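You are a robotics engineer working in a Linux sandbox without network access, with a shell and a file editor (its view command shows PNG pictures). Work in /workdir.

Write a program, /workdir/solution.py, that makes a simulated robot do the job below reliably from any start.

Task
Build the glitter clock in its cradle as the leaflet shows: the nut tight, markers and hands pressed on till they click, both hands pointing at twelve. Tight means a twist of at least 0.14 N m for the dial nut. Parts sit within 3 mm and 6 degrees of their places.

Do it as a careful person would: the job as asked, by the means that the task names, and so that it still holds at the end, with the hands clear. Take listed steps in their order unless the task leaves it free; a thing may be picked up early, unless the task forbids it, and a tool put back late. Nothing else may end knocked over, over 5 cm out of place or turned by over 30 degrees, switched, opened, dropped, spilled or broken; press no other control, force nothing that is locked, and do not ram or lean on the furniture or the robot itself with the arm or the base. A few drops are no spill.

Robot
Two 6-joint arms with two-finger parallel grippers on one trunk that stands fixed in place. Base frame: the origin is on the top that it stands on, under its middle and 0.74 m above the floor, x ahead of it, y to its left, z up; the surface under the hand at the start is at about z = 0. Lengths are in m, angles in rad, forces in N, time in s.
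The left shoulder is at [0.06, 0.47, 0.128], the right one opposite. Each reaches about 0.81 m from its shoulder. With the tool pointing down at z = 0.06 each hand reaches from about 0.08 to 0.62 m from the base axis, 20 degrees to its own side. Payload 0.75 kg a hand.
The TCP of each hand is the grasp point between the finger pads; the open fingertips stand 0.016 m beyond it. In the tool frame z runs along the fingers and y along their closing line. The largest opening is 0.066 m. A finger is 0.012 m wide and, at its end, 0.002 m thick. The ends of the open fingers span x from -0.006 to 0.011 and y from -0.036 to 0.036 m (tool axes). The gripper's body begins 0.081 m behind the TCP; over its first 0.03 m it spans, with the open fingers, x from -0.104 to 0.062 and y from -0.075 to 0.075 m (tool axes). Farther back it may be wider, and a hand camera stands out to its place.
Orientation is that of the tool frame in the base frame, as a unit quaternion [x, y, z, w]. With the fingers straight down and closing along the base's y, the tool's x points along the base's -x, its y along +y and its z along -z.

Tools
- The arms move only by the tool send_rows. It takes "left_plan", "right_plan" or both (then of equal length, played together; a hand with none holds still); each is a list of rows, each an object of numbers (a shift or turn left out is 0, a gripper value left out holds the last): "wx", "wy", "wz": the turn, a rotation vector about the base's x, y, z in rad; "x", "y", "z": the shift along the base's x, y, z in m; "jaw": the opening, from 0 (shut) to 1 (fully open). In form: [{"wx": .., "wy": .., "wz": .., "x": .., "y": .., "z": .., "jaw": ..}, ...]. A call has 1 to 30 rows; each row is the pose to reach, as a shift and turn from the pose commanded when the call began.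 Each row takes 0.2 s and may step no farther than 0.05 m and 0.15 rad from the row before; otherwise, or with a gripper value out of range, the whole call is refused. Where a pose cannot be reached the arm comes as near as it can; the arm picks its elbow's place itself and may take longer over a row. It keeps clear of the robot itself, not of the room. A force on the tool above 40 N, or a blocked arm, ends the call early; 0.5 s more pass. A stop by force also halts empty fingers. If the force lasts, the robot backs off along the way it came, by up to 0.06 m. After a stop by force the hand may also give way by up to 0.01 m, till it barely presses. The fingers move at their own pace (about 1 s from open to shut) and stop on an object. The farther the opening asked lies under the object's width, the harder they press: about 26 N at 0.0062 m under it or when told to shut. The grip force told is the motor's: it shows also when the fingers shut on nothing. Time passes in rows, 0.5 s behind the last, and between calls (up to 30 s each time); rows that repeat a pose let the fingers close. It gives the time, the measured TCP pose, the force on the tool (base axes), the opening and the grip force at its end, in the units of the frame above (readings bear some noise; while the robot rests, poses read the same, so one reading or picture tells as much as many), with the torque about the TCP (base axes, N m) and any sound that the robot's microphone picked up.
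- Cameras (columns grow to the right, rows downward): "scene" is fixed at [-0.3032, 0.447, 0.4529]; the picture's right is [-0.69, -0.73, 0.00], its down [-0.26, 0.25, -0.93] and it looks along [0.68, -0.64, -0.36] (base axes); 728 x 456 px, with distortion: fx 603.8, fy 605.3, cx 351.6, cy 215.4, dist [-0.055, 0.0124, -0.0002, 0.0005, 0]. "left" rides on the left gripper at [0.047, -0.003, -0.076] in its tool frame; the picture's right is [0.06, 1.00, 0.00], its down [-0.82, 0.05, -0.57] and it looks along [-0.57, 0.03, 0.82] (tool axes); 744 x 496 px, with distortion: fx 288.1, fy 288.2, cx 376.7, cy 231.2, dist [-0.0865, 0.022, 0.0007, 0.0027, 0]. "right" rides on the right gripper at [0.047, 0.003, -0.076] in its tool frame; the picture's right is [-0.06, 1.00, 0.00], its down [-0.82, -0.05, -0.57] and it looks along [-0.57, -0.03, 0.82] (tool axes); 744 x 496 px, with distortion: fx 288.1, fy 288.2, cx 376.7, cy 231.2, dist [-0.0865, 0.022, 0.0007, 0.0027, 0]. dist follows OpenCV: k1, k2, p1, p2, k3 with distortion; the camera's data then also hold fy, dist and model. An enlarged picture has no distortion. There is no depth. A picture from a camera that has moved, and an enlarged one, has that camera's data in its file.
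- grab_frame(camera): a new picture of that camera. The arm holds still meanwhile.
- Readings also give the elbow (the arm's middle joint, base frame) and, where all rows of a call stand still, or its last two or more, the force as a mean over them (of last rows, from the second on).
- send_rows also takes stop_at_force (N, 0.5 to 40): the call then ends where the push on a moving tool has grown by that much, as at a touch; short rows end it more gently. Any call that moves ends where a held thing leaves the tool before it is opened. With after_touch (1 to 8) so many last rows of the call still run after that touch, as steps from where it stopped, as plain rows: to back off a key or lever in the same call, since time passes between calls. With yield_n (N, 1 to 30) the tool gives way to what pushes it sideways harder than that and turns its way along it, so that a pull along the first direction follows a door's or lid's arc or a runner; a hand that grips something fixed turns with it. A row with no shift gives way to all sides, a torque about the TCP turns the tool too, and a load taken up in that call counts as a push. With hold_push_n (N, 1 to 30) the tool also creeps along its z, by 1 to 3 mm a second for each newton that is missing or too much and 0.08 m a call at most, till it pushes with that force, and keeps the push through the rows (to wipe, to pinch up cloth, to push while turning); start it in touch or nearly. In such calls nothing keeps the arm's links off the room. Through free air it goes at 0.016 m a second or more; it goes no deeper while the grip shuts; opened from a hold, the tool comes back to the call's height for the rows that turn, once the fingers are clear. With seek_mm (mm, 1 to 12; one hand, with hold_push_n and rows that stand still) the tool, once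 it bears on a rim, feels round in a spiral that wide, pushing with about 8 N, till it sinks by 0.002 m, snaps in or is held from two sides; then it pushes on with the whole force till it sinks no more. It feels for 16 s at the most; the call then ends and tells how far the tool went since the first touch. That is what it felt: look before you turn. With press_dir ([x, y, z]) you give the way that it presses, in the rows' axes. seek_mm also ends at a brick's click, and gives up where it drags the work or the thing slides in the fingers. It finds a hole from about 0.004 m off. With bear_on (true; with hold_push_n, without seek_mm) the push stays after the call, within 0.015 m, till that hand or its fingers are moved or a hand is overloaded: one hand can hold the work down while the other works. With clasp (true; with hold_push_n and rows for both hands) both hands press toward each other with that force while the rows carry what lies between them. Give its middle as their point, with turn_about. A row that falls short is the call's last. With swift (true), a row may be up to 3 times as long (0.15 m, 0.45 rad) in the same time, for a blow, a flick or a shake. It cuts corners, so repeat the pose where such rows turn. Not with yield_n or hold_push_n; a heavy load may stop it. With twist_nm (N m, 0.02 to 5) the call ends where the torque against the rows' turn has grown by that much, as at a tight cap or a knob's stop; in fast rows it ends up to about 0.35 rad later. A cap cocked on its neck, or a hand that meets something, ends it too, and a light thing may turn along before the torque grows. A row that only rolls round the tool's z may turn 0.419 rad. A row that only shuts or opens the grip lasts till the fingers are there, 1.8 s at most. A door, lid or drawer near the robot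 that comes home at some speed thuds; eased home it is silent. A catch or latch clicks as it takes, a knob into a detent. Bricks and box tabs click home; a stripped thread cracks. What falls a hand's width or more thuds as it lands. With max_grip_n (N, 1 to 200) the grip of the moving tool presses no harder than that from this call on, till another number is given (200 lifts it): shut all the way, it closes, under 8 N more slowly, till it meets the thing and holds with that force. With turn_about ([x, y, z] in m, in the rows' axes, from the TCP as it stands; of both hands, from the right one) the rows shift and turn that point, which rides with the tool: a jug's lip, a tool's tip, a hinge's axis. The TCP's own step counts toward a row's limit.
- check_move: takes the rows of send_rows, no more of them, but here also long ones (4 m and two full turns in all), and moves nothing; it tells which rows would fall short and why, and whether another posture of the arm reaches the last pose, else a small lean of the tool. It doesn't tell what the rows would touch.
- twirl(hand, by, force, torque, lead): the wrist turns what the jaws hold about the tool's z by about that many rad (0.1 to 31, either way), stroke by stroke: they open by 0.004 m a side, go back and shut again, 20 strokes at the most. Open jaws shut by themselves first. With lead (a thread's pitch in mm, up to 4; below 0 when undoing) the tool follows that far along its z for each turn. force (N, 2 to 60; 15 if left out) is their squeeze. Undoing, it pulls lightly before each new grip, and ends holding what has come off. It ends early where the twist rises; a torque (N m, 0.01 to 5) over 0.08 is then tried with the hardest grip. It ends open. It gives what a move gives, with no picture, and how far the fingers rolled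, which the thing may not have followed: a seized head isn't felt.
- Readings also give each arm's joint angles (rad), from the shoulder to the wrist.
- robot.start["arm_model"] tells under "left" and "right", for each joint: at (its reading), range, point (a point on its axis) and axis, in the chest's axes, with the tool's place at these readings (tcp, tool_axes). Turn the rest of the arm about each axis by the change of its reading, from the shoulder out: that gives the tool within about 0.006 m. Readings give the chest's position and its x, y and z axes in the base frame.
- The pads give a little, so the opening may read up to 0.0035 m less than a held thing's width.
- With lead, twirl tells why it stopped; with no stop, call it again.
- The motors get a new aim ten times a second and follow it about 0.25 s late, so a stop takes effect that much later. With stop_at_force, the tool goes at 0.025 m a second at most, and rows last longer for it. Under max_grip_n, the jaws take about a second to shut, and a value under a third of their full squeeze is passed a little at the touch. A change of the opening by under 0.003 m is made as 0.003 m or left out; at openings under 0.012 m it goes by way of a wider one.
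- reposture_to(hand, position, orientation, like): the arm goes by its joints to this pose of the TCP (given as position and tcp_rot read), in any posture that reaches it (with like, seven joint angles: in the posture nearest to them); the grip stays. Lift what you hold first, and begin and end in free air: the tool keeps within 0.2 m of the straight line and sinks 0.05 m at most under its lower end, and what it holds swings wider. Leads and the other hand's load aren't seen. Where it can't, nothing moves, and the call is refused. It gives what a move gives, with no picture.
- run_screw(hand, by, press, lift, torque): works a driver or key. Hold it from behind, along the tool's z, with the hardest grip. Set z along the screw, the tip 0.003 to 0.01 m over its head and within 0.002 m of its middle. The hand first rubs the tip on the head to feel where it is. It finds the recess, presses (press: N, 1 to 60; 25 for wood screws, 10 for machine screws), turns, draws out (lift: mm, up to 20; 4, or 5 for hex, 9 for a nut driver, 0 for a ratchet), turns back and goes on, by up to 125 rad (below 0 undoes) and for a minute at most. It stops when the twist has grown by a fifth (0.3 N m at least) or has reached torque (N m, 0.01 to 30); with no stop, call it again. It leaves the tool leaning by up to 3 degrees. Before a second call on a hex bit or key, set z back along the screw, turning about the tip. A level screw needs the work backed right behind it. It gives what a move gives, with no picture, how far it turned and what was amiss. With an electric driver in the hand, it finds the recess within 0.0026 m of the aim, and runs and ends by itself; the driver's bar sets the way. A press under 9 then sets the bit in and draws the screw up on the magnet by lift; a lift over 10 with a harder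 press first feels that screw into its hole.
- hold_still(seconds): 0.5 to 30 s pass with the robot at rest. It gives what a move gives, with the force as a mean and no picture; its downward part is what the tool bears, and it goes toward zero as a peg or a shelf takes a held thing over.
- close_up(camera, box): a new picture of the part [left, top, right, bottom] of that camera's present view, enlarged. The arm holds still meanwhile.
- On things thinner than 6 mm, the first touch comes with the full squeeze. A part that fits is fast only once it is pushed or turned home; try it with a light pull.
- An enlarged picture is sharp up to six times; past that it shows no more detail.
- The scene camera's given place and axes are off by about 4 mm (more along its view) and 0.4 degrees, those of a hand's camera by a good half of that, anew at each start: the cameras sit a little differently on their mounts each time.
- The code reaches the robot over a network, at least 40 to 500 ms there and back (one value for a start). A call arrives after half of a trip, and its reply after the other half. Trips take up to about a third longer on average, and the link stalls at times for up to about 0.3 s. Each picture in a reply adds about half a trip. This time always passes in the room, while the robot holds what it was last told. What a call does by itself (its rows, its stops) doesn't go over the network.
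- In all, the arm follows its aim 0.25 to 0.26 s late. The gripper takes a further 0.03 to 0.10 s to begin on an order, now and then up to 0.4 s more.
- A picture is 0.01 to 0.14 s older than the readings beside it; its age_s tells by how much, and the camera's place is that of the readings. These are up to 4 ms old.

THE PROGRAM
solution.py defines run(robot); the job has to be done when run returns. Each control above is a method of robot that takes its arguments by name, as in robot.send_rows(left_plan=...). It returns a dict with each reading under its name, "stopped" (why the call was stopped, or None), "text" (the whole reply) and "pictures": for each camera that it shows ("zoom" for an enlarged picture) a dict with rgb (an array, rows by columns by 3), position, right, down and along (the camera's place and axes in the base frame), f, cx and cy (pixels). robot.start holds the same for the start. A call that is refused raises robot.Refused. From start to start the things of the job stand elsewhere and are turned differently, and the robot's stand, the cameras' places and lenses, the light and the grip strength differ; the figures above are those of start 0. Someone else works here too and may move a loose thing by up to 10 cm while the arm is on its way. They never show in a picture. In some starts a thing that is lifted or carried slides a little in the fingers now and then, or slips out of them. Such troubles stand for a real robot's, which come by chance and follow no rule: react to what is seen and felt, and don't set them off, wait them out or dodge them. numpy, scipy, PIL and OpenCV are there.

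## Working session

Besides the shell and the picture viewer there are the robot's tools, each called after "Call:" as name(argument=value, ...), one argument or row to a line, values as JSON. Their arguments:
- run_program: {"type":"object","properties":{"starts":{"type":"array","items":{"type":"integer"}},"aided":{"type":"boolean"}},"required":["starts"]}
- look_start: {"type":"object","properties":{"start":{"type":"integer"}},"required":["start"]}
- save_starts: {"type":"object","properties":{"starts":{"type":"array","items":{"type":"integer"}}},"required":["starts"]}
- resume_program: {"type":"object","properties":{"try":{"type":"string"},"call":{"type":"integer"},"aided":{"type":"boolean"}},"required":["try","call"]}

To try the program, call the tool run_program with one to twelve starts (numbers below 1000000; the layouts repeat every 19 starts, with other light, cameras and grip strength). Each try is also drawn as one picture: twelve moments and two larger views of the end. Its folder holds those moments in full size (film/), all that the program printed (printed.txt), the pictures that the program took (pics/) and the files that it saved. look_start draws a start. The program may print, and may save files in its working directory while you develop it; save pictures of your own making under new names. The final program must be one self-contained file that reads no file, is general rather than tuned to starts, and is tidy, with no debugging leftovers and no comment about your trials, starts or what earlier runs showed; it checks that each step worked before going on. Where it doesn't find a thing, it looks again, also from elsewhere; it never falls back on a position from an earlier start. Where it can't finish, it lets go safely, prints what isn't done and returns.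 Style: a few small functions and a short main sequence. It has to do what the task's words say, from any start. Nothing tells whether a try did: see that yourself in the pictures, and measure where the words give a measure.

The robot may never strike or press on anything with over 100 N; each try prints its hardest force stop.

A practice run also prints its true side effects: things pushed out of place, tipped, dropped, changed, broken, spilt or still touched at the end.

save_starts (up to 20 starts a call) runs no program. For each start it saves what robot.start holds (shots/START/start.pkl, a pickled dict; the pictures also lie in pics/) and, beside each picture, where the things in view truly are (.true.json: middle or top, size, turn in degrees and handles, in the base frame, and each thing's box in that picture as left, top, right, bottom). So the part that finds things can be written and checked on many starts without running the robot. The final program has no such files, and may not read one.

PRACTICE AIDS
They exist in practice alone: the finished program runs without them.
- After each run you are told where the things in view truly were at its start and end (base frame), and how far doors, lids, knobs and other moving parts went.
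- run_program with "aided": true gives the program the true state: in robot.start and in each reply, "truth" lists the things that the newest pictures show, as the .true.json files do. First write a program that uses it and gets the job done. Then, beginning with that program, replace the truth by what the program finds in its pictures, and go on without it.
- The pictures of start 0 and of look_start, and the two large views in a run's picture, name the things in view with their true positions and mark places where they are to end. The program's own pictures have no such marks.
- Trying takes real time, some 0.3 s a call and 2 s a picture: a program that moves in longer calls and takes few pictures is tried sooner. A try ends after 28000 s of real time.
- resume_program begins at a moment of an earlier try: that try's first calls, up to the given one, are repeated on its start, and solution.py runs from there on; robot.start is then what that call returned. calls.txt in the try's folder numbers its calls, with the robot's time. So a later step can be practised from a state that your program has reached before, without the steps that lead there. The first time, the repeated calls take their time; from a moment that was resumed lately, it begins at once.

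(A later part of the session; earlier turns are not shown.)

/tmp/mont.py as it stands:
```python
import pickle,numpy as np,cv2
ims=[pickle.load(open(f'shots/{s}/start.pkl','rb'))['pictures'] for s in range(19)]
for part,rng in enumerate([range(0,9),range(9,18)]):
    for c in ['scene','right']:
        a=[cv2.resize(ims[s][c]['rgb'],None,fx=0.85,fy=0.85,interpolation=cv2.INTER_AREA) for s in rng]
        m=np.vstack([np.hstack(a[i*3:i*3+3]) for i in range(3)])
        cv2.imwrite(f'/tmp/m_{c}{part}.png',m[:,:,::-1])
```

```bash
cd /workdir; ls; ls dev runs; cat dev/dl.py
```

```text
dev
pics
runs
shots
solution.py
start0
dev:
__pycache__
ba_dial.py
dl.py
mont.py
reg.py
tpl.npy
vw.py

runs:
002_start1
003_start0
004_start0
005_start0
006_start0
007_start0
007_start1
007_start11
007_start2
007_start8
008_start0
009_start1
010_start1
import numpy as np, cv2, pickle, os
from scipy.spatial.transform import Rotation as Rot
np.set_printoptions(precision=4,suppress=True,linewidth=160)
DOWN=np.diag([-1.,1,-1])
def Rz(a): return Rot.from_rotvec([0,0,a]).as_matrix()
def Ry(a): return Rot.from_rotvec([0,a,0]).as_matrix()
def Rx(a): return Rot.from_rotvec([a,0,0]).as_matrix()
def ori(yaw=0,pitch=0): return Rz(np.radians(yaw))@Ry(-np.radians(pitch))@DOWN
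class Arm:
    def __init__(s,robot,side):
        s.r=robot; s.side=side; s.upd(robot.start)
    def upd(s,r):
        k=s.side+'_'
        s.last=r
        s.p=np.array(r[k+'position']); s.R=Rot.from_quat(r[k+'tcp_rot']).as_matrix()
        s.f=np.array(r[k+'ft_force']); s.w=r[k+'width']; s.q=np.array(r[k+'joint angles']); s.tq=np.array(r[k+'torque']); s.g=r[k+'grip_force']
    def rows(s,d,w=(0,0,0),jaw=None,step=0.04,n=None,hold=0):
        d=np.array(d,float); w=np.array(w,float)
        n=n or max(1,int(np.ceil(max(np.linalg.norm(d)/step,np.linalg.norm(w)/0.14))))
        out=[]
        for t in list(np.arange(1,n+1)/n)+[1]*hold:
            row=dict(zip(('x','y','z','wx','wy','wz'),[float(v) for v in np.r_[d,w]*t]))
            if jaw is not None: row['jaw']=float(jaw)
            out.append(row)
        return out
    def send(s,rows,**k):
        r=s.r.send_rows(**{s.side+'_plan':rows},**k); s.upd(r)
        if r['stopped']: print('STOPPED',r['stopped'])
        return r
    def rel(s,d,w=(0,0,0),jaw=None,step=0.04,n=None,hold=0,**k):
        return s.send(s.rows(d,w,jaw,step,n,hold),**k)
    def go(s,p,R=None,jaw=None,step=0.04,**k):
        w=np.zeros(3) if R is None else Rot.from_matrix(R@s.R.T).as_rotvec()
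        return s.rel(np.array(p)-s.p,w,jaw,step,**k)
    def pic(s):
        return s.r.grab_frame(camera=s.side)
    def zoom(s,box):
        return s.r.close_up(camera=s.side,box=[int(b) for b in box])
def proj(c,P):
    P=np.atleast_2d(P)-c['position']; X=P@np.array([c['right'],c['down'],c['along']]).T
    K=np.array([[c['f'],0,c['cx']],[0,c.get('fy',c['f']),c['cy']],[0,0,1]])
    return cv2.projectPoints(X,np.zeros(3),np.zeros(3),K,np.array(c.get('dist',np.zeros(5)),float))[0][:,0]
def look_pose(target,dist,yaw,tilt):
    """tool pose whose camera axis passes through target; tilt: camera axis from vertical (deg), toward yaw"""
    R=ori(yaw,tilt-34.8)
    along=R@np.array([-0.57,-0.03,0.82]); c=np.array(target)-along*dist
    return c-R@np.array([0.047,0.003,-0.076]),R
C_TOOL=np.array([[0,0,1.],[0,1,0],[-1,0,0]])
def fk(q,side='right'):
    m=1 if side=='right' else -1
    R=Rz(m*q[0]); p=np.array([0.06,-0.47*m,0.128])
    R=R@Ry(q[1]); p=p+R@[0.05955,0,0.3]
    R=R@Ry(q[2]-np.pi/2); p=p+R@[0.3,0,0]
    R=R@Rx(m*q[3])@Ry(q[4])@Rx(m*q[5]); p=p+R@[0.1997,0,0]
    return p,R@C_TOOL
def ik(p,R,q0,side='right'):
    q=np.array(q0,float)
    for _ in range(30):
        a,A=fk(q,side); e=np.r_[p-a,Rot.from_matrix(R@A.T).as_rotvec()]
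        if np.abs(e).max()<1e-7: break
        q+=np.linalg.solve(jac(q,side),e)
    return q
def jac(q,side='right'):
    a,A=fk(q,side); J=np.zeros((6,6))
    for i in range(6):
        d=np.zeros(6); d[i]=1e-6; b,B=fk(q+d,side)
        J[:,i]=np.r_[b-a,Rot.from_matrix(B@A.T).as_rotvec()]/1e-6
    return J
def q6(q): return np.array(q)[[0,1,3,4,5,6]]
class J(Arm):
    def __init__(s,robot,side):
        Arm.__init__(s,robot,side); s.qc=s.qm(); s.log=[]
    def to(s,q,n=None,hold=0,jaw=None,**k):
        a,A=fk(s.qc,s.side); q=np.array(q); N=1
        while True:
            P=[fk(s.qc+(q-s.qc)*t,s.side) for t in np.linspace(0,1,N+1)]
            if all(np.linalg.norm(P[i+1][0]-P[i][0])<0.045 and Rot.from_matrix(P[i+1][1]@P[i][1].T).magnitude()<0.145 for i in range(N)) and N>=(n or 1): break
            N+=1
        P=P[1:]+[P[-1]]*hold
        while P:
            part,P=P[:18],P[18:]
            rows=[dict(zip(('x','y','z','wx','wy','wz'),map(float,np.r_[b-a,Rot.from_matrix(B@A.T).as_rotvec()]))) for b,B in part]
            if jaw is not None:
                for r in rows: r['jaw']=jaw
            r=s.send(rows,**k); a,A=part[-1]
            if r['stopped']: s.qc=s.qm(); return r
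        s.qc=q; return r
    def qm(s): return ik(s.p,s.R,q6(s.q),s.side)
    def rec(s,tag,target=None,half=None):
        r=s.pic(); c=r['pictures'][s.side]; z=None
        if target is not None:
            u,v=proj(c,np.array(target))[0]; h=half*288/np.linalg.norm(np.array(target)-c['position'])
            try: z=s.zoom([max(0,u-h*1.2),max(0,v-h),min(743,u+h*1.2),min(495,v+h)])['pictures']['zoom']
            except Exception as e: print(e)
        s.log.append(dict(tag=tag,side=s.side,qc=s.qc.copy(),q=s.qm(),qr=q6(s.q),f=s.f,tq=s.tq,pic=c,zoom=z,w=s.w,truth=r.get('truth')))
def aik(p,R,side='right'):
    m=1 if side=='right' else -1
    F=R@C_TOOL.T; w=np.array(p)-0.1997*F[:,0]-[0.06,-0.47*m,0.128]
    a=np.arctan2(w[1],w[0]); r=np.hypot(w[0],w[1]); d=np.linalg.norm(w); l1=np.hypot(0.05955,0.3); l2=0.3
    if d>l1+l2-1e-4: return None
    q2=np.arctan2(r,w[2])-np.arccos((l1**2+d*d-l2**2)/(2*l1*d))-np.arctan2(0.05955,0.3)
    q3=np.pi-np.arccos((l1**2+l2**2-d*d)/(2*l1*l2))+np.arctan2(0.05955,0.3)
    M=(Rz(a)@Ry(q2+q3-np.pi/2)).T@F
    e=Rot.from_matrix(M).as_euler('XYX')
    return np.array([m*a,q2,q3,m*e[0],e[1],m*e[2]])
LO=np.array([-3.05,-1.81,0.035,-3.05,-1.83,-3.05]); HI=np.array([3.05,1.22,3.1,3.05,2.19,3.05])
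def okq(q): return q is not None and np.all(q>LO+0.03) and np.all(q<HI-0.03)
_Rc=np.array([[-0.06,0.998,0],[-0.8176,-0.049,-0.5736],[-0.5725,-0.0344,0.8192]]).T
_Rc=Rot.from_matrix(_Rc).as_matrix()
def qcam(c,q0,side='right'):
    R=Rot.from_matrix(np.array([c['right'],c['down'],c['along']]).T).as_matrix()@_Rc.T
    return ik(c['position']-R@[0.047,0.003,-0.076],R,q0,side)
```

```bash
cd /workdir; cat dev/vw.py; cat dev/reg.py; cat dev/mont.py; cat /tmp/sum.txt | head -150
```

```text
import numpy as np, cv2, pickle
from scipy.spatial.transform import Rotation as Rot
from scipy.optimize import least_squares
def pose(R=np.eye(3),p=(0,0,0)):
    T=np.eye(4); T[:3,:3]=R; T[:3,3]=p; return T
def exp6(x): return pose(Rot.from_rotvec(x[3:6]).as_matrix(),x[:3])
def log6(T): return np.r_[T[:3,3],Rot.from_matrix(T[:3,:3]).as_rotvec()]
def app(T,P): return P@T[:3,:3].T+T[:3,3]
inv=np.linalg.inv
class V:
    def __init__(s,c,T=None):
        s.rgb=c['rgb']; s.f=np.array([c['f'],c.get('fy',c['f'])]); s.c=np.array([c['cx'],c['cy']]); s.k=np.array(c.get('dist',np.zeros(5)),float)
        s.T0=pose(Rot.from_matrix(np.array([c['right'],c['down'],c['along']]).T).as_matrix(),c['position']); s.T=s.T0 if T is None else T
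    def cam(s,X):
        x,y=X[...,0]/X[...,2],X[...,1]/X[...,2]; r=x*x+y*y; k=s.k; g=1+r*(k[0]+r*k[1])
        return np.stack([x*g+2*k[2]*x*y+k[3]*(r+2*x*x),y*g+k[2]*(r+2*y*y)+2*k[3]*x*y],-1)*s.f+s.c
    def proj(s,P): return s.cam(app(inv(s.T),np.asarray(P,float)))
    def rect(s,T,half,res):
        g=np.arange(-half,half+res/2,res); X,Y=np.meshgrid(g,-g); uv=s.proj(app(T,np.stack([X,Y,0*X],-1))).astype(np.float32)
        return cv2.remap(s.rgb,uv[...,0],uv[...,1],cv2.INTER_CUBIC)
def gn(f,x,n=4,h=1e-6):
    x=np.array(x,float)
    for _ in range(n):
        r=f(x); J=np.array([(f(x+h*e)-r)/h for e in np.eye(len(x))]).T; x=x-np.linalg.lstsq(J,r,rcond=None)[0]
    return x,f(x)
import sys; sys.path.insert(0,'/workdir/dev')
from vw import *
RES=0.0003; HALF=0.096
def band(rgb):
    g=np.log(rgb.astype(np.float32).mean(2)+10)
    return np.clip(cv2.GaussianBlur(g,(0,0),0.9)-cv2.GaussianBlur(g,(0,0),5),-0.15,0.15)
G=np.arange(-HALF,HALF+RES/2,RES)
PTS=[(i,j) for i in range(70,len(G)-70,22) for j in range(70,len(G)-70,22) if 0.010<np.hypot(G[i],G[j])<0.075 and np.min(np.hypot(G[j]-0.066*np.sin(np.arange(12)*np.pi/6),G[i]-0.066*np.cos(np.arange(12)*np.pi/6)))>0.012]
def fit(v,T,P,uv,sc):
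    M=inv(v.T)@T
    r=least_squares(lambda x:(v.cam(app(M@exp6(x),P))-uv).ravel()*sc,np.zeros(6),loss='cauchy',x_scale=[1e-3]*3+[1e-2]*3)
    return T@exp6(r.x),np.linalg.norm(r.fun.reshape(-1,2),axis=1)
def register(v,T,tpl,stages=(50,12,3)):
    for s in stages:
        im=band(v.rect(T,HALF,RES)); P=[];Q=[]; h=16
        for i,j in PTS:
            c=cv2.matchTemplate(im[i-h-s:i+h+s+1,j-h-s:j+h+s+1],tpl[i-h:i+h+1,j-h:j+h+1],cv2.TM_CCOEFF_NORMED)
            a,b=np.unravel_index(c.argmax(),c.shape)
            if c[a,b]<0.45 or min(a,b)==0 or max(a,b)==2*s: continue
            da=0.5*(c[a-1,b]-c[a+1,b])/(c[a-1,b]-2*c[a,b]+c[a+1,b]); db=0.5*(c[a,b-1]-c[a,b+1])/(c[a,b-1]-2*c[a,b]+c[a,b+1])
            P.append([G[j],-G[i],0]); Q.append([G[j]+(b+db-s)*RES,-G[i]-(a+da-s)*RES,0])
        if len(P)<12: return None,0,0
        P,Q=np.array(P),np.array(Q)
        if s>5:
            _,inl=cv2.findHomography(P[:,:2]*1e3,Q[:,:2]*1e3,cv2.RANSAC,0.6); P,Q=P[inl[:,0]>0],Q[inl[:,0]>0]
        sc=np.linalg.norm(T[:3,3]-v.T[:3,3])/v.f[0]/0.0001
        T,e=fit(v,T,P,v.proj(app(T,Q)),sc)
    return T,(e<2).sum(),np.median(e)
import sys,cv2,numpy as np,glob
# mont.py out cols scale [r] files...
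out,cols,sc=sys.argv[1],int(sys.argv[2]),float(sys.argv[3]); fs=sys.argv[4:]
rot=fs[0]=='r'
if rot: fs=fs[1:]
ims=[]
for f in fs:
    im=cv2.imread(f)
    if rot: im=im[::-1,::-1].copy()
    im=cv2.resize(im,None,fx=sc,fy=sc,interpolation=cv2.INTER_AREA if sc<1 else cv2.INTER_CUBIC)
    cv2.putText(im,f.split('/')[-1][:-4],(3,14),0,0.5,(0,0,255),1); ims.append(im)
h=max(i.shape[0] for i in ims); w=max(i.shape[1] for i in ims)
rows=(len(ims)+cols-1)//cols
M=np.zeros((rows*h,cols*w,3),np.uint8)
for k,i in enumerate(ims): M[k//cols*h:k//cols*h+i.shape[0],k%cols*w:k%cols*w+i.shape[1]]=i
cv2.imwrite(out,M)
== start 0 [0.2903, 0.0053, 0.2178] [0.2664, -0.2331, 0.3359] [0.0001, -0.0, 0.1279]
   clock cradle [0.404, -0.241, 0.021] [0.14, 0.14, 0.042] yaw -178.0 tilt 0 [0.0, 0.042] 
   clock movement [0.113, -0.256, 0.024] [0.056, 0.066, 0.048] yaw -76.0 tilt 0 [0.0, 0.049] 
   dial nut [0.437, -0.04, 0.005] [0.022, 0.022, 0.009] yaw -122.0 tilt 0 [0.0, 0.009] 
   glitter clock dial [0.408, -0.453, 0.05] [0.16, 0.16, 0.01] yaw -84.0 tilt 0 [0.045, 0.055] 
   large hour marker [0.113, -0.051, 0.008] [0.016, 0.016, 0.016] yaw 40.0 tilt 0 [0.0, 0.016] 
   large hour marker [0.308, -0.056, 0.012] [0.016, 0.016, 0.016] yaw -90.0 tilt 0 [0.004, 0.02] 
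   large hour marker [0.308, 0.079, 0.012] [0.016, 0.016, 0.016] yaw -90.0 tilt 0 [0.004, 0.02] 
   large hour marker [0.317, -0.142, 0.008] [0.016, 0.016, 0.016] yaw 90.0 tilt 0 [0.0, 0.016] 
   small hour marker [0.192, 0.111, 0.007] [0.013, 0.013, 0.016] yaw 105.0 tilt 90 [0.0, 0.013] 
   small hour marker [0.236, -0.134, 0.007] [0.013, 0.013, 0.016] yaw 20.0 tilt 90 [0.0, 0.013] 
   small hour marker [0.263, -0.011, 0.012] [0.013, 0.013, 0.016] yaw -90.0 tilt 0 [0.004, 0.02] 
   small hour marker [0.278, -0.198, 0.007] [0.013, 0.013, 0.016] yaw -131.0 tilt 90 [0.0, 0.013] 
   small hour marker [0.308, -0.011, 0.012] [0.013, 0.013, 0.016] yaw -90.0 tilt 0 [0.004, 0.02] 
   small hour marker [0.308, 0.034, 0.012] [0.013, 0.013, 0.016] yaw -90.0 tilt 0 [0.004, 0.02] 
   small hour marker [0.353, 0.034, 0.012] [0.013, 0.013, 0.016] yaw -90.0 tilt 0 [0.004, 0.02] 
   small hour marker [0.482, 0.025, 0.007] [0.013, 0.013, 0.016] yaw -17.0 tilt 90 [0.0, 0.013] 
== start 1 [0.3507, 0.0516, 0.2181] [0.3126, -0.2784, 0.3003] [0.0, 0.0001, 0.1279]
   clock cradle [0.411, -0.211, 0.021] [0.14, 0.14, 0.042] yaw -12.0 tilt 0 [0.0, 0.042] 
   clock movement [0.146, -0.276, 0.024] [0.056, 0.066, 0.048] yaw 57.0 tilt 0 [0.0, 0.049] 
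   dial nut [0.481, -0.083, 0.005] [0.022, 0.022, 0.009] yaw 160.0 tilt 0 [0.0, 0.009] 
   glitter clock dial [0.349, -0.424, 0.05] [0.16, 0.16, 0.01] yaw -95.0 tilt 0 [0.045, 0.055] 
   large hour marker [0.263, 0.034, 0.012] [0.016, 0.016, 0.016] yaw -90.0 tilt 0 [0.004, 0.02] 
   large hour marker [0.273, -0.123, 0.008] [0.016, 0.016, 0.016] yaw -121.0 tilt 0 [0.0, 0.016] 
   large hour marker [0.308, 0.079, 0.012] [0.016, 0.016, 0.016] yaw -90.0 tilt 0 [0.004, 0.02] 
   large hour marker [0.353, -0.011, 0.012] [0.016, 0.016, 0.016] yaw -90.0 tilt 0 [0.004, 0.02] 
   small hour marker [0.124, -0.111, 0.007] [0.013, 0.013, 0.016] yaw 24.0 tilt 90 [0.0, 0.013] 
   small hour marker [0.172, 0.055, 0.007] [0.013, 0.013, 0.016] yaw -145.0 tilt 90 [0.0, 0.013] 
   small hour marker [0.237, -0.162, 0.007] [0.013, 0.013, 0.016] yaw -11.0 tilt 90 [0.0, 0.013] 
   small hour marker [0.299, -0.043, 0.013] [0.013, 0.013, 0.016] yaw 29.0 tilt 90 [0.004, 0.022] 
   small hour marker [0.308, 0.034, 0.012] [0.013, 0.013, 0.016] yaw -90.0 tilt 0 [0.004, 0.02] 
   small hour marker [0.353, 0.034, 0.012] [0.013, 0.013, 0.016] yaw -90.0 tilt 0 [0.004, 0.02] 
   small hour marker [0.4, 0.065, 0.007] [0.013, 0.013, 0.016] yaw 91.0 tilt 90 [0.0, 0.013] 
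   small hour marker [0.406, -0.09, 0.007] [0.013, 0.013, 0.016] yaw 102.0 tilt 90 [0.0, 0.013] 
== start 2 [0.2894, 0.0183, 0.218] [0.2861, -0.3425, 0.2691] [-0.0002, -0.0, 0.1281]
   clock cradle [0.303, -0.224, 0.021] [0.14, 0.14, 0.042] yaw 167.0 tilt 0 [0.0, 0.042] 
   clock movement [0.104, -0.326, 0.024] [0.056, 0.066, 0.048] yaw 115.0 tilt 0 [0.0, 0.049] 
   dial nut [0.39, -0.088, 0.005] [0.022, 0.022, 0.009] yaw -15.0 tilt 0 [0.0, 0.009] 
   glitter clock dial [0.257, -0.463, 0.05] [0.16, 0.16, 0.01] yaw -79.0 tilt 0 [0.045, 0.055] 
   large hour marker [0.213, -0.016, 0.012] [0.016, 0.016, 0.016] yaw -90.0 tilt 0 [0.004, 0.02] 
   large hour marker [0.258, -0.106, 0.012] [0.016, 0.016, 0.016] yaw -90.0 tilt 0 [0.004, 0.02] 
   large hour marker [0.258, 0.029, 0.012] [0.016, 0.016, 0.016] yaw -90.0 tilt 0 [0.004, 0.02] 
   large hour marker [0.384, -0.049, 0.008] [0.016, 0.016, 0.016] yaw 153.0 tilt 0 [0.0, 0.016] 
   small hour marker [0.061, -0.077, 0.007] [0.013, 0.013, 0.016] yaw -115.0 tilt 90 [0.0, 0.013] 
   small hour marker [0.117, -0.125, 0.007] [0.013, 0.013, 0.016] yaw -106.0 tilt 90 [0.0, 0.013] 
   small hour marker [0.138, -0.215, 0.007] [0.013, 0.013, 0.016] yaw 48.0 tilt 90 [0.0, 0.013] 
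   small hour marker [0.258, -0.061, 0.012] [0.013, 0.013, 0.016] yaw -90.0 tilt 0 [0.004, 0.02] 
   small hour marker [0.258, -0.016, 0.012] [0.013, 0.013, 0.016] yaw -90.0 tilt 0 [0.004, 0.02] 
   small hour marker [0.303, -0.106, 0.012] [0.013, 0.013, 0.016] yaw -90.0 tilt 0 [0.004, 0.02] 
   small hour marker [0.303, -0.016, 0.012] [0.013, 0.013, 0.016] yaw -90.0 tilt 0 [0.004, 0.02] 
   small hour marker [0.345, 0.011, 0.007] [0.013, 0.013, 0.016] yaw -67.0 tilt 90 [0.0, 0.013] 
== start 3 [0.3505, 0.0518, 0.2175] [0.3271, -0.2604, 0.2722] [-0.0002, 0.0, 0.128]
   clock cradle [0.318, -0.244, 0.021] [0.14, 0.14, 0.042] yaw -90.0 tilt 0 [0.0, 0.042] 
   clock movement [0.063, -0.315, 0.024] [0.056, 0.066, 0.048] yaw -67.0 tilt 0 [0.0, 0.049] 
   dial nut [0.447, -0.2, 0.005] [0.022, 0.022, 0.009] yaw -179.0 tilt 0 [0.0, 0.009] 
   glitter clock dial [0.263, -0.446, 0.05] [0.16, 0.16, 0.01] yaw -98.0 tilt 0 [0.045, 0.055] 
   large hour marker [0.168, -0.192, 0.008] [0.016, 0.016, 0.016] yaw 9.0 tilt 0 [0.0, 0.016] 
   large hour marker [0.212, -0.009, 0.012] [0.016, 0.016, 0.016] yaw -91.0 tilt 0 [0.004, 0.02] 
   large hour marker [0.258, 0.035, 0.012] [0.016, 0.016, 0.016] yaw -91.0 tilt 0 [0.004, 0.02] 
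   large hour marker [0.302, -0.055, 0.012] [0.016, 0.016, 0.016] yaw -91.0 tilt 0 [0.004, 0.02] 
   small hour marker [0.153, -0.231, 0.007] [0.013, 0.013, 0.016] yaw 65.0 tilt 90 [0.0, 0.013] 
   small hour marker [0.181, 0.022, 0.007] [0.013, 0.013, 0.016] yaw 83.0 tilt 90 [-0.002, 0.015] 
   small hour marker [0.212, -0.054, 0.012] [0.013, 0.013, 0.016] yaw -91.0 tilt 0 [0.004, 0.02] 
   small hour marker [0.257, -0.055, 0.012] [0.013, 0.013, 0.016] yaw -91.0 tilt 0 [0.004, 0.02] 
   small hour marker [0.257, -0.01, 0.012] [0.013, 0.013, 0.016] yaw -91.0 tilt 0 [0.004, 0.02] 
   small hour marker [0.303, 0.035, 0.012] [0.013, 0.013, 0.016] yaw -91.0 tilt 0 [0.004, 0.02] 
   small hour marker [0.341, -0.019, 0.007] [0.013, 0.013, 0.016] yaw 115.0 tilt 90 [-0.002, 0.015] 
   small hour marker [0.343, -0.148, 0.007] [0.013, 0.013, 0.016] yaw -113.0 tilt 90 [0.0, 0.013] 
== start 4 [0.2896, 0.0172, 0.2178] [0.2925, -0.1999, 0.3046] [0.0001, -0.0001, 0.1278]
   clock cradle [0.379, -0.234, 0.021] [0.14, 0.14, 0.042] yaw -104.0 tilt 0 [0.0, 0.042] 
   clock movement [0.198, -0.255, 0.024] [0.056, 0.066, 0.048] yaw -63.0 tilt 0 [0.0, 0.049] 
   dial nut [0.456, -0.083, 0.005] [0.022, 0.022, 0.009] yaw -92.0 tilt 0 [0.0, 0.009] 
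   glitter clock dial [0.42, -0.422, 0.05] [0.16, 0.16, 0.01] yaw -85.0 tilt 0 [0.045, 0.055] 
   large hour marker [0.12, -0.035, 0.008] [0.016, 0.016, 0.016] yaw -131.0 tilt 0 [0.0, 0.016] 
   large hour marker [0.308, -0.056, 0.012] [0.016, 0.016, 0.016] yaw -90.0 tilt 0 [0.004, 0.02] 
   large hour marker [0.308, 0.079, 0.012] [0.016, 0.016, 0.016] yaw -90.0 tilt 0 [0.004, 0.02] 
   large hour marker [0.416, -0.109, 0.008] [0.016, 0.016, 0.016] yaw -4.0 tilt 0 [0.0, 0.016] 
   small hour marker [0.088, 0.029, 0.007] [0.013, 0.013, 0.016] yaw 68.0 tilt 90 [0.0, 0.013] 
   small hour marker [0.164, -0.171, 0.007] [0.013, 0.013, 0.016] yaw -105.0 tilt 90 [0.0, 0.013] 
   small hour marker [0.263, -0.011, 0.012] [0.013, 0.013, 0.016] yaw -90.0 tilt 0 [0.004, 0.02] 
   small hour marker [0.308, -0.011, 0.012] [0.013, 0.013, 0.016] yaw -90.0 tilt 0 [0.004, 0.02] 
   small hour marker [0.308, 0.034, 0.012] [0.013, 0.013, 0.016] yaw -90.0 tilt 0 [0.004, 0.02] 
   small hour marker [0.353, 0.079, 0.012] [0.013, 0.013, 0.016] yaw -90.0 tilt 0 [0.004, 0.02] 
   small hour marker [0.38, -0.122, 0.007] [0.013, 0.013, 0.016] yaw -173.0 tilt 90 [0.0, 0.013] 
   small hour marker [0.476, -0.042, 0.007] [0.013, 0.013, 0.016] yaw -105.0 tilt 90 [0.0, 0.013] 
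== start 5 [0.3486, 0.0634, 0.2178] [0.3436, -0.2389, 0.2419] [0.0002, -0.0001, 0.1278]
   clock cradle [0.368, -0.194, 0.021] [0.14, 0.14, 0.042] yaw -90.0 tilt 0 [0.0, 0.042] 
   clock movement [0.225, -0.426, 0.024] [0.056, 0.066, 0.048] yaw -25.0 tilt 0 [0.0, 0.049] 
   dial nut [0.497, -0.039, 0.005] [0.022, 0.022, 0.009] yaw -17.0 tilt 0 [0.0, 0.009] 
   glitter clock dial [0.4, -0.463, 0.05] [0.16, 0.16, 0.01] yaw -69.0 tilt 0 [0.045, 0.055] 
   large hour marker [0.258, 0.037, 0.012] [0.016, 0.016, 0.016] yaw -88.0 tilt 0 [0.004, 0.02] 
   large hour marker [0.301, 0.084, 0.012] [0.016, 0.016, 0.016] yaw -88.0 tilt 0 [0.004, 0.02] 
   large hour marker [0.306, -0.051, 0.012] [0.016, 0.016, 0.016] yaw -88.0 tilt 0 [0.004, 0.02] 
   large hour marker [0.457, -0.081, 0.008] [0.016, 0.016, 0.016] yaw -56.0 tilt 0 [0.0, 0.016] 
   small hour marker [0.252, -0.105, 0.007] [0.013, 0.013, 0.016] yaw -43.0 tilt 90 [0.0, 0.013] 
   small hour marker [0.256, 0.082, 0.012] [0.013, 0.013, 0.016] yaw -88.0 tilt 0 [0.004, 0.02] 
   small hour marker [0.26, -0.008, 0.012] [0.013, 0.013, 0.016] yaw -88.0 tilt 0 [0.004, 0.02] 
   small hour marker [0.303, 0.039, 0.012] [0.013, 0.013, 0.016] yaw -88.0 tilt 0 [0.004, 0.02] 
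   small hour marker [0.305, -0.006, 0.012] [0.013, 0.013, 0.016] yaw -88.0 tilt 0 [0.004, 0.02] 
   small hour marker [0.346, 0.085, 0.012] [0.013, 0.013, 0.016] yaw -88.0 tilt 0 [0.004, 0.02] 
   small hour marker [0.348, 0.04, 0.012] [0.013, 0.013, 0.016] yaw -88.0 tilt 0 [0.004, 0.02] 
   small hour marker [0.351, -0.049, 0.012] [0.013, 0.013, 0.016] yaw -88.0 tilt 0 [0.004, 0.02] 
== start 6 [0.3469, 0.0716, 0.2172] [0.3129, -0.2779, 0.3162] [-0.0, 0.0003, 0.1281]
   clock cradle [0.268, -0.194, 0.021] [0.14, 0.14, 0.042] yaw -90.0 tilt 0 [0.0, 0.042] 
   clock movement [0.171, -0.347, 0.024] [0.056, 0.066, 0.048] yaw -84.0 tilt 0 [0.0, 0.049] 
   dial nut [0.376, -0.106, 0.005] [0.022, 0.022, 0.009] yaw 87.0 tilt 0 [0.0, 0.009] 
   glitter clock dial [0.332, -0.414, 0.05] [0.16, 0.16, 0.01] yaw -89.0 tilt 0 [0.045, 0.055] 
   large hour marker [0.172, 0.009, 0.012] [0.016, 0.016, 0.016] yaw -85.0 tilt 0 [0.004, 0.02] 
   large hour marker [0.213, 0.058, 0.012] [0.016, 0.016, 0.016] yaw -85.0 tilt 0 [0.004, 0.02] 
   large hour marker [0.225, -0.076, 0.012] [0.016, 0.016, 0.016] yaw -85.0 tilt 0 [0.004, 0.02] 
   large hour marker [0.266, -0.027, 0.012] [0.016, 0.016, 0.016] yaw -85.0 tilt 0 [0.004, 0.02] 
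   small hour marker [0.132, -0.153, 0.007] [0.013, 0.013, 0.016] yaw 132.0 tilt 90 [0.0, 0.013] 
   small hour marker [0.145, -0.203, 0.007] [0.013, 0.013, 0.016] yaw 43.0 tilt 90 [0.0, 0.013] 
   small hour marker [0.168, 0.054, 0.012] [0.013, 0.013, 0.016] yaw -85.0 tilt 0 [0.004, 0.02] 
   small hour marker [0.176, -0.036, 0.012] [0.013, 0.013, 0.016] yaw -85.0 tilt 0 [0.004, 0.02] 
   small hour marker [0.217, 0.013, 0.012] [0.013, 0.013, 0.016] yaw -85.0 tilt 0 [0.004, 0.02] 
   small hour marker [0.221, -0.032, 0.012] [0.013, 0.013, 0.016] yaw -85.0 tilt 0 [0.004, 0.02] 
   small hour marker [0.258, 0.062, 0.012] [0.013, 0.013, 0.016] yaw -85.0 tilt 0 [0.004, 0.02] 
   small hour marker [0.262, 0.017, 0.012] [0.013, 0.013, 0.016] yaw -85.0 tilt 0 [0.004, 0.02] 
== start 7 [0.2898, 0.0111, 0.2171] [0.3326, -0.2538, 0.2619] [0.0001, 0.0001, 0.1282]
   clock cradle [0.368, -0.194, 0.021] [0.14, 0.14, 0.042] yaw -90.0 tilt 0 [0.0, 0.042] 
   clock movement [0.196, -0.216, 0.024] [0.056, 0.066, 0.048] yaw 93.0 tilt 0 [0.0, 0.049] 
   dial nut [0.481, -0.098, 0.005] [0.022, 0.022, 0.009] yaw 26.0 tilt 0 [0.0, 0.009] 
   glitter clock dial [0.323, -0.382, 0.05] [0.16, 0.16, 0.01] yaw -93.0 tilt 0 [0.045, 0.055] 
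   large hour marker [0.144, -0.057, 0.008] [0.016, 0.016, 0.016] yaw -40.0 tilt 0 [0.0, 0.016] 
   large hour marker [0.261, -0.159, 0.008] [0.016, 0.016, 0.016] yaw 175.0 tilt 0 [0.0, 0.016] 
   large hour marker [0.264, -0.106, 0.008] [0.016, 0.016, 0.016] yaw -171.0 tilt 0 [0.0, 0.016] 
   large hour marker [0.308, 0.079, 0.012] [0.016, 0.016, 0.016] yaw -90.0 tilt 0 [0.004, 0.02] 
   small hour marker [0.189, -0.051, 0.007] [0.013, 0.013, 0.016] yaw 157.0 tilt 90 [0.0, 0.013] 
   small hour marker [0.206, -0.141, 0.007] [0.013, 0.013, 0.016] yaw 97.0 tilt 90 [0.0, 0.013] 
   small hour marker [0.263, -0.011, 0.012] [0.013, 0.013, 0.016] yaw -90.0 tilt 0 [0.004, 0.02] 
   small hour marker [0.308, -0.011, 0.012] [0.013, 0.013, 0.016] yaw -90.0 tilt 0 [0.004, 0.02] 
   small hour marker [0.308, 0.034, 0.012] [0.013, 0.013, 0.016] yaw -90.0 tilt 0 [0.004, 0.02] 
   small hour marker [0.353, 0.034, 0.012] [0.013, 0.013, 0.016] yaw -90.0 tilt 0 [0.004, 0.02] 
   small hour marker [0.413, -0.044, 0.007] [0.013, 0.013, 0.016] yaw 131.0 tilt 90 [0.0, 0.013] 
   small hour marker [0.443, 0.093, 0.007] [0.013, 0.013, 0.016] yaw -154.0 tilt 90 [0.0, 0.013] 
== start 8 [0.3478, 0.0699, 0.2414] [0.3935, -0.2676, 0.2203] [0.0002, -0.0, 0.1281]
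   clock cradle [0.401, -0.193, 0.021] [0.14, 0.14, 0.042] yaw -159.0 tilt 0 [0.0, 0.042] 
   clock movement [0.25, -0.206, 0.024] [0.056, 0.066, 0.048] yaw -105.0 tilt 0 [0.0, 0.049] 
   dial nut [0.422, -0.066, 0.005] [0.022, 0.022, 0.009] yaw 115.0 tilt 0 [0.0, 0.009] 
   glitter clock dial [0.351, -0.458, 0.05] [0.16, 0.16, 0.01] yaw -106.0 tilt 0 [0.045, 0.055] 
   large hour marker [0.15, 0.056, 0.008] [0.016, 0.016, 0.016] yaw 51.0 tilt 0 [0.0, 0.016] 
   large hour marker [0.24, -0.098, 0.008] [0.016, 0.016, 0.016] yaw -94.0 tilt 0 [0.0, 0.016] 
   large hour marker [0.308, 0.079, 0.012] [0.016, 0.016, 0.016] yaw -90.0 tilt 0 [0.004, 0.02] 
   large hour marker [0.44, -0.012, 0.008] [0.016, 0.016, 0.016] yaw 125.0 tilt 0 [0.0, 0.016] 
   small hour marker [0.17, -0.03, 0.007] [0.013, 0.013, 0.016] yaw 93.0 tilt 90 [0.0, 0.013] 
   small hour marker [0.244, -0.267, 0.007] [0.013, 0.013, 0.016] yaw -19.0 tilt 90 [0.0, 0.013] 
   small hour marker [0.263, -0.011, 0.012] [0.013, 0.013, 0.016] yaw -90.0 tilt 0 [0.004, 0.02] 
   small hour marker [0.308, -0.011, 0.012] [0.013, 0.013, 0.016] yaw -90.0 tilt 0 [0.004, 0.02] 
   small hour marker [0.308, 0.034, 0.012] [0.013, 0.013, 0.016] yaw -90.0 tilt 0 [0.004, 0.02] 
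```

View /workdir/start0/pics/000_scene.png

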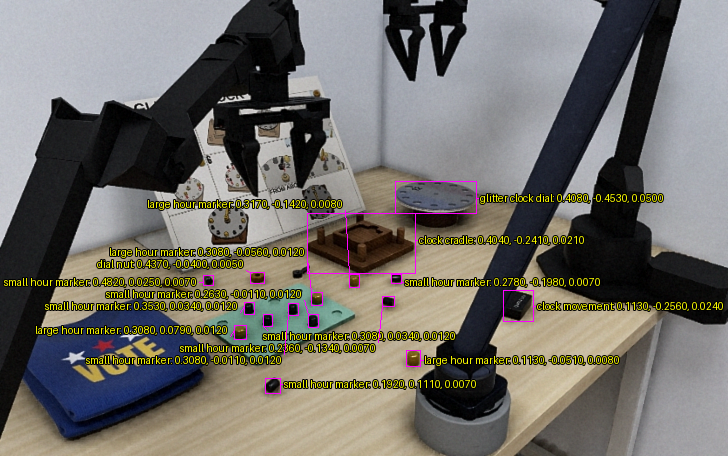

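View /workdir/start0/pics/000_right.png

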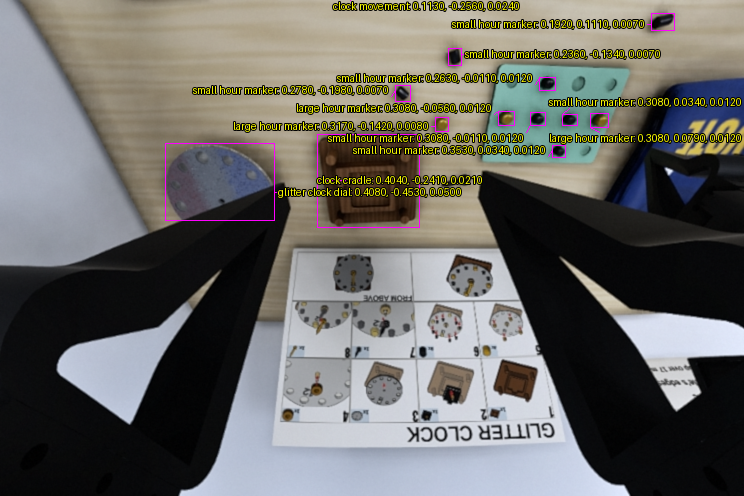

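```bash
cd /workdir; ls runs/005_start0/pics runs/007_start0 runs/007_start0/pics | head -150; cat solution.py; cat dev/ba_dial.py
```

```text
runs/005_start0/pics:
000_left.json
000_left.png
000_right.json
000_right.png
000_scene.json
000_scene.png
003_right.json
003_right.png
005_zoom.json
005_zoom.png
006_zoom.json
006_zoom.png
007_zoom.json
007_zoom.png
008_zoom.json
008_zoom.png
009_zoom.json
009_zoom.png
010_zoom.json
010_zoom.png
014_right.json
014_right.png
015_zoom.json
015_zoom.png
018_right.json
018_right.png
020_zoom.json
020_zoom.png
023_right.json
023_right.png
024_zoom.json
024_zoom.png
028_right.json
028_right.png
029_zoom.json
029_zoom.png
034_right.json
034_right.png
035_zoom.json
035_zoom.png
039_right.json
039_right.png
040_zoom.json
040_zoom.png
045_right.json
045_right.png
046_zoom.json
046_zoom.png
049_right.json
049_right.png
050_zoom.json
050_zoom.png
054_right.json
054_right.png
055_zoom.json
055_zoom.png
058_right.json
058_right.png
059_zoom.json
059_zoom.png
063_right.json
063_right.png
064_zoom.json
064_zoom.png
068_right.json
068_right.png
069_zoom.json
069_zoom.png

runs/007_start0:
calls.txt
film
film.png
log.pkl
pics
printed.txt
solution.py

runs/007_start0/pics:
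000_left.json
000_left.png
000_right.json
000_right.png
000_scene.json
000_scene.png
004_right.json
004_right.png
005_zoom.json
005_zoom.png
007_right.json
007_right.png
008_zoom.json
008_zoom.png
010_right.json
010_right.png
012_zoom.json
012_zoom.png
014_right.json
014_right.png
015_zoom.json
015_zoom.png
018_right.json
018_right.png
019_zoom.json
019_zoom.png
021_right.json
021_right.png
022_zoom.json
022_zoom.png
024_right.json
024_right.png
026_zoom.json
026_zoom.png
028_right.json
028_right.png
029_zoom.json
029_zoom.png
032_right.json
032_right.png
033_zoom.json
033_zoom.png
035_right.json
035_right.png
036_zoom.json
036_zoom.png
039_right.json
039_right.png
040_zoom.json
040_zoom.png
042_right.json
042_right.png
043_zoom.json
043_zoom.png
046_right.json
046_right.png
047_zoom.json
047_zoom.png
049_right.json
049_right.png
050_zoom.json
050_zoom.png
052_right.json
052_right.png
053_zoom.json
053_zoom.png
056_right.json
056_right.png
057_zoom.json
057_zoom.png
import sys; sys.path.insert(0,'/workdir/dev')
from dl import *
def run(robot):
    L=Arm(robot,'left'); R=J(robot,'right')
    L.go([0.25,0.4,0.25],ori(0,0))
    p=np.array([0.36,-0.23,0.11]); Rm=ori(30,0); q0=aik(p,Rm)
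    R.to(q0); log=[]
    def rec(tag):
        c=R.pic()['pictures']['right']; r={k:v for k,v in R.last.items() if k not in('pictures','truth')}
        log.append(dict(tag=tag,qc=R.qc.copy(),r=r,q=qcam(c,R.qm()),tau=jac(R.qm()).T@np.r_[R.f,R.tq],t=R.last['t']))
    def hold(s): R.upd(robot.hold_still(seconds=s)); rec(f'hold{s}')
    hold(30); hold(30)
    for i in range(6): R.rel([0,0,0],hold=19); rec('zero')
    for i in range(14): R.rel([0.0004,0,0],hold=19); rec('x.4')
    for i in range(8): R.rel([0,0.0013,0],hold=19); rec('y1.3')
    for i in range(10): R.rel([0,0,0],[0,0,0.002],hold=19); rec('wz2')
    for i in range(8): R.rel([0,0,0],[0,0.002,0],hold=19); rec('wy2')
    pickle.dump(log,open('log.pkl','wb'))
import sys; sys.path.insert(0,'/workdir/dev')
from vw import *; from dl import Rz
from scipy.sparse import lil_matrix
s=int(sys.argv[1])
L=[l for l in pickle.load(open(f'runs/007_start{s}/log.pkl','rb')) if l['tag'].startswith('gl')]
t=[t for t in L[0]['truth'] if t['name'].startswith('gl')][0]
D=pose(Rz(np.radians(t['yaw'])),np.array(t['centre'])+[0,0,0.005])
vs=[V(l['zoom']) for l in L]; H=0.11; res=0.0003
sift=cv2.SIFT_create(contrastThreshold=0.01); F=[]
for v in vs:
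    g=cv2.cvtColor(v.rect(D,H,res),cv2.COLOR_RGB2GRAY).astype(np.float32)+8; g=np.clip(128+300*np.log(g/cv2.GaussianBlur(g,(0,0),8)),0,255).astype(np.uint8)
    k,d=sift.detectAndCompute(g,None); xy=np.array([p.pt for p in k])*res-H; xy[:,1]*=-1
    F.append((xy,d,v.proj(app(D,np.c_[xy,0*xy[:,0]]))))
M=[]
for i in range(len(vs)):
  for j in range(i):
    m=[a for a,b in cv2.BFMatcher().knnMatch(F[i][1],F[j][1],2) if a.distance<0.8*b.distance]
    a=np.array([x.queryIdx for x in m]); b=np.array([x.trainIdx for x in m])
    if len(a)<20: continue
    ok=(np.linalg.norm(F[i][0][a]-F[j][0][b],axis=1)<0.04); a,b=a[ok],b[ok]
    Hh,inl=cv2.findHomography(F[i][0][a]*1e3,F[j][0][b]*1e3,cv2.RANSAC,0.3)
    if inl is None or inl.sum()<25: continue
    inl=inl[:,0]>0; a,b=a[inl][:40],b[inl][:40]; M.append((i,j,(F[i][2][a]-vs[i].c)/vs[i].f,(F[j][2][b]-vs[j].c)/vs[j].f))
print(len(M),'pairs',np.mean([len(m[2]) for m in M]))
def onplane(T,n):
    d=np.c_[n,np.ones(len(n))]@T[:3,:3].T; return (T[:3,3]-d*(T[2,3]/d[:,2:]))[:,:2]
T0=[inv(D)@v.T0 for v in vs]
def f(x):
    T=[a@exp6(x[6*i:6*i+6]) for i,a in enumerate(T0)]; sc=np.mean([a[2,3] for a in T0])/np.mean([a[2,3] for a in T])
    return np.concatenate([((onplane(T[i],a)-onplane(T[j],b))*1e4*sc).ravel() for i,j,a,b in M]+[x*np.tile([3,3,3,.3,.3,.3],len(T0))])
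r=least_squares(f,np.zeros(6*len(vs)),loss="soft_l1",max_nfev=12,x_scale="jac"); print('rms 0.1mm',np.sqrt(np.mean(r.fun**2)))
for i,v in enumerate(vs): v.T=T0[i]@exp6(r.x[6*i:6*i+6])
ims=[v.rect(np.eye(4),0.1,0.00015).astype(np.float32) for v in vs]
med=np.median(ims,0); 
pickle.dump(dict(T=[v.T for v in vs],med=med,D=D),open(f'/tmp/ba{s}.pkl','wb'))
cv2.imwrite(f'/tmp/med{s}.png',np.clip(med*1.6,0,255).astype(np.uint8)[:,:,::-1])
```

```bash
cd /workdir; python dev/mont.py /tmp/m1.png 3 0.8 r runs/005_start0/pics/0{05,06,07,08,09,10}_zoom.png; python dev/mont.py /tmp/m2.png 4 0.62 r runs/005_start0/pics/0{15,20,24,29,35,40,46,50,55,59,64,69}_zoom.png
```

```text
(no output)
```

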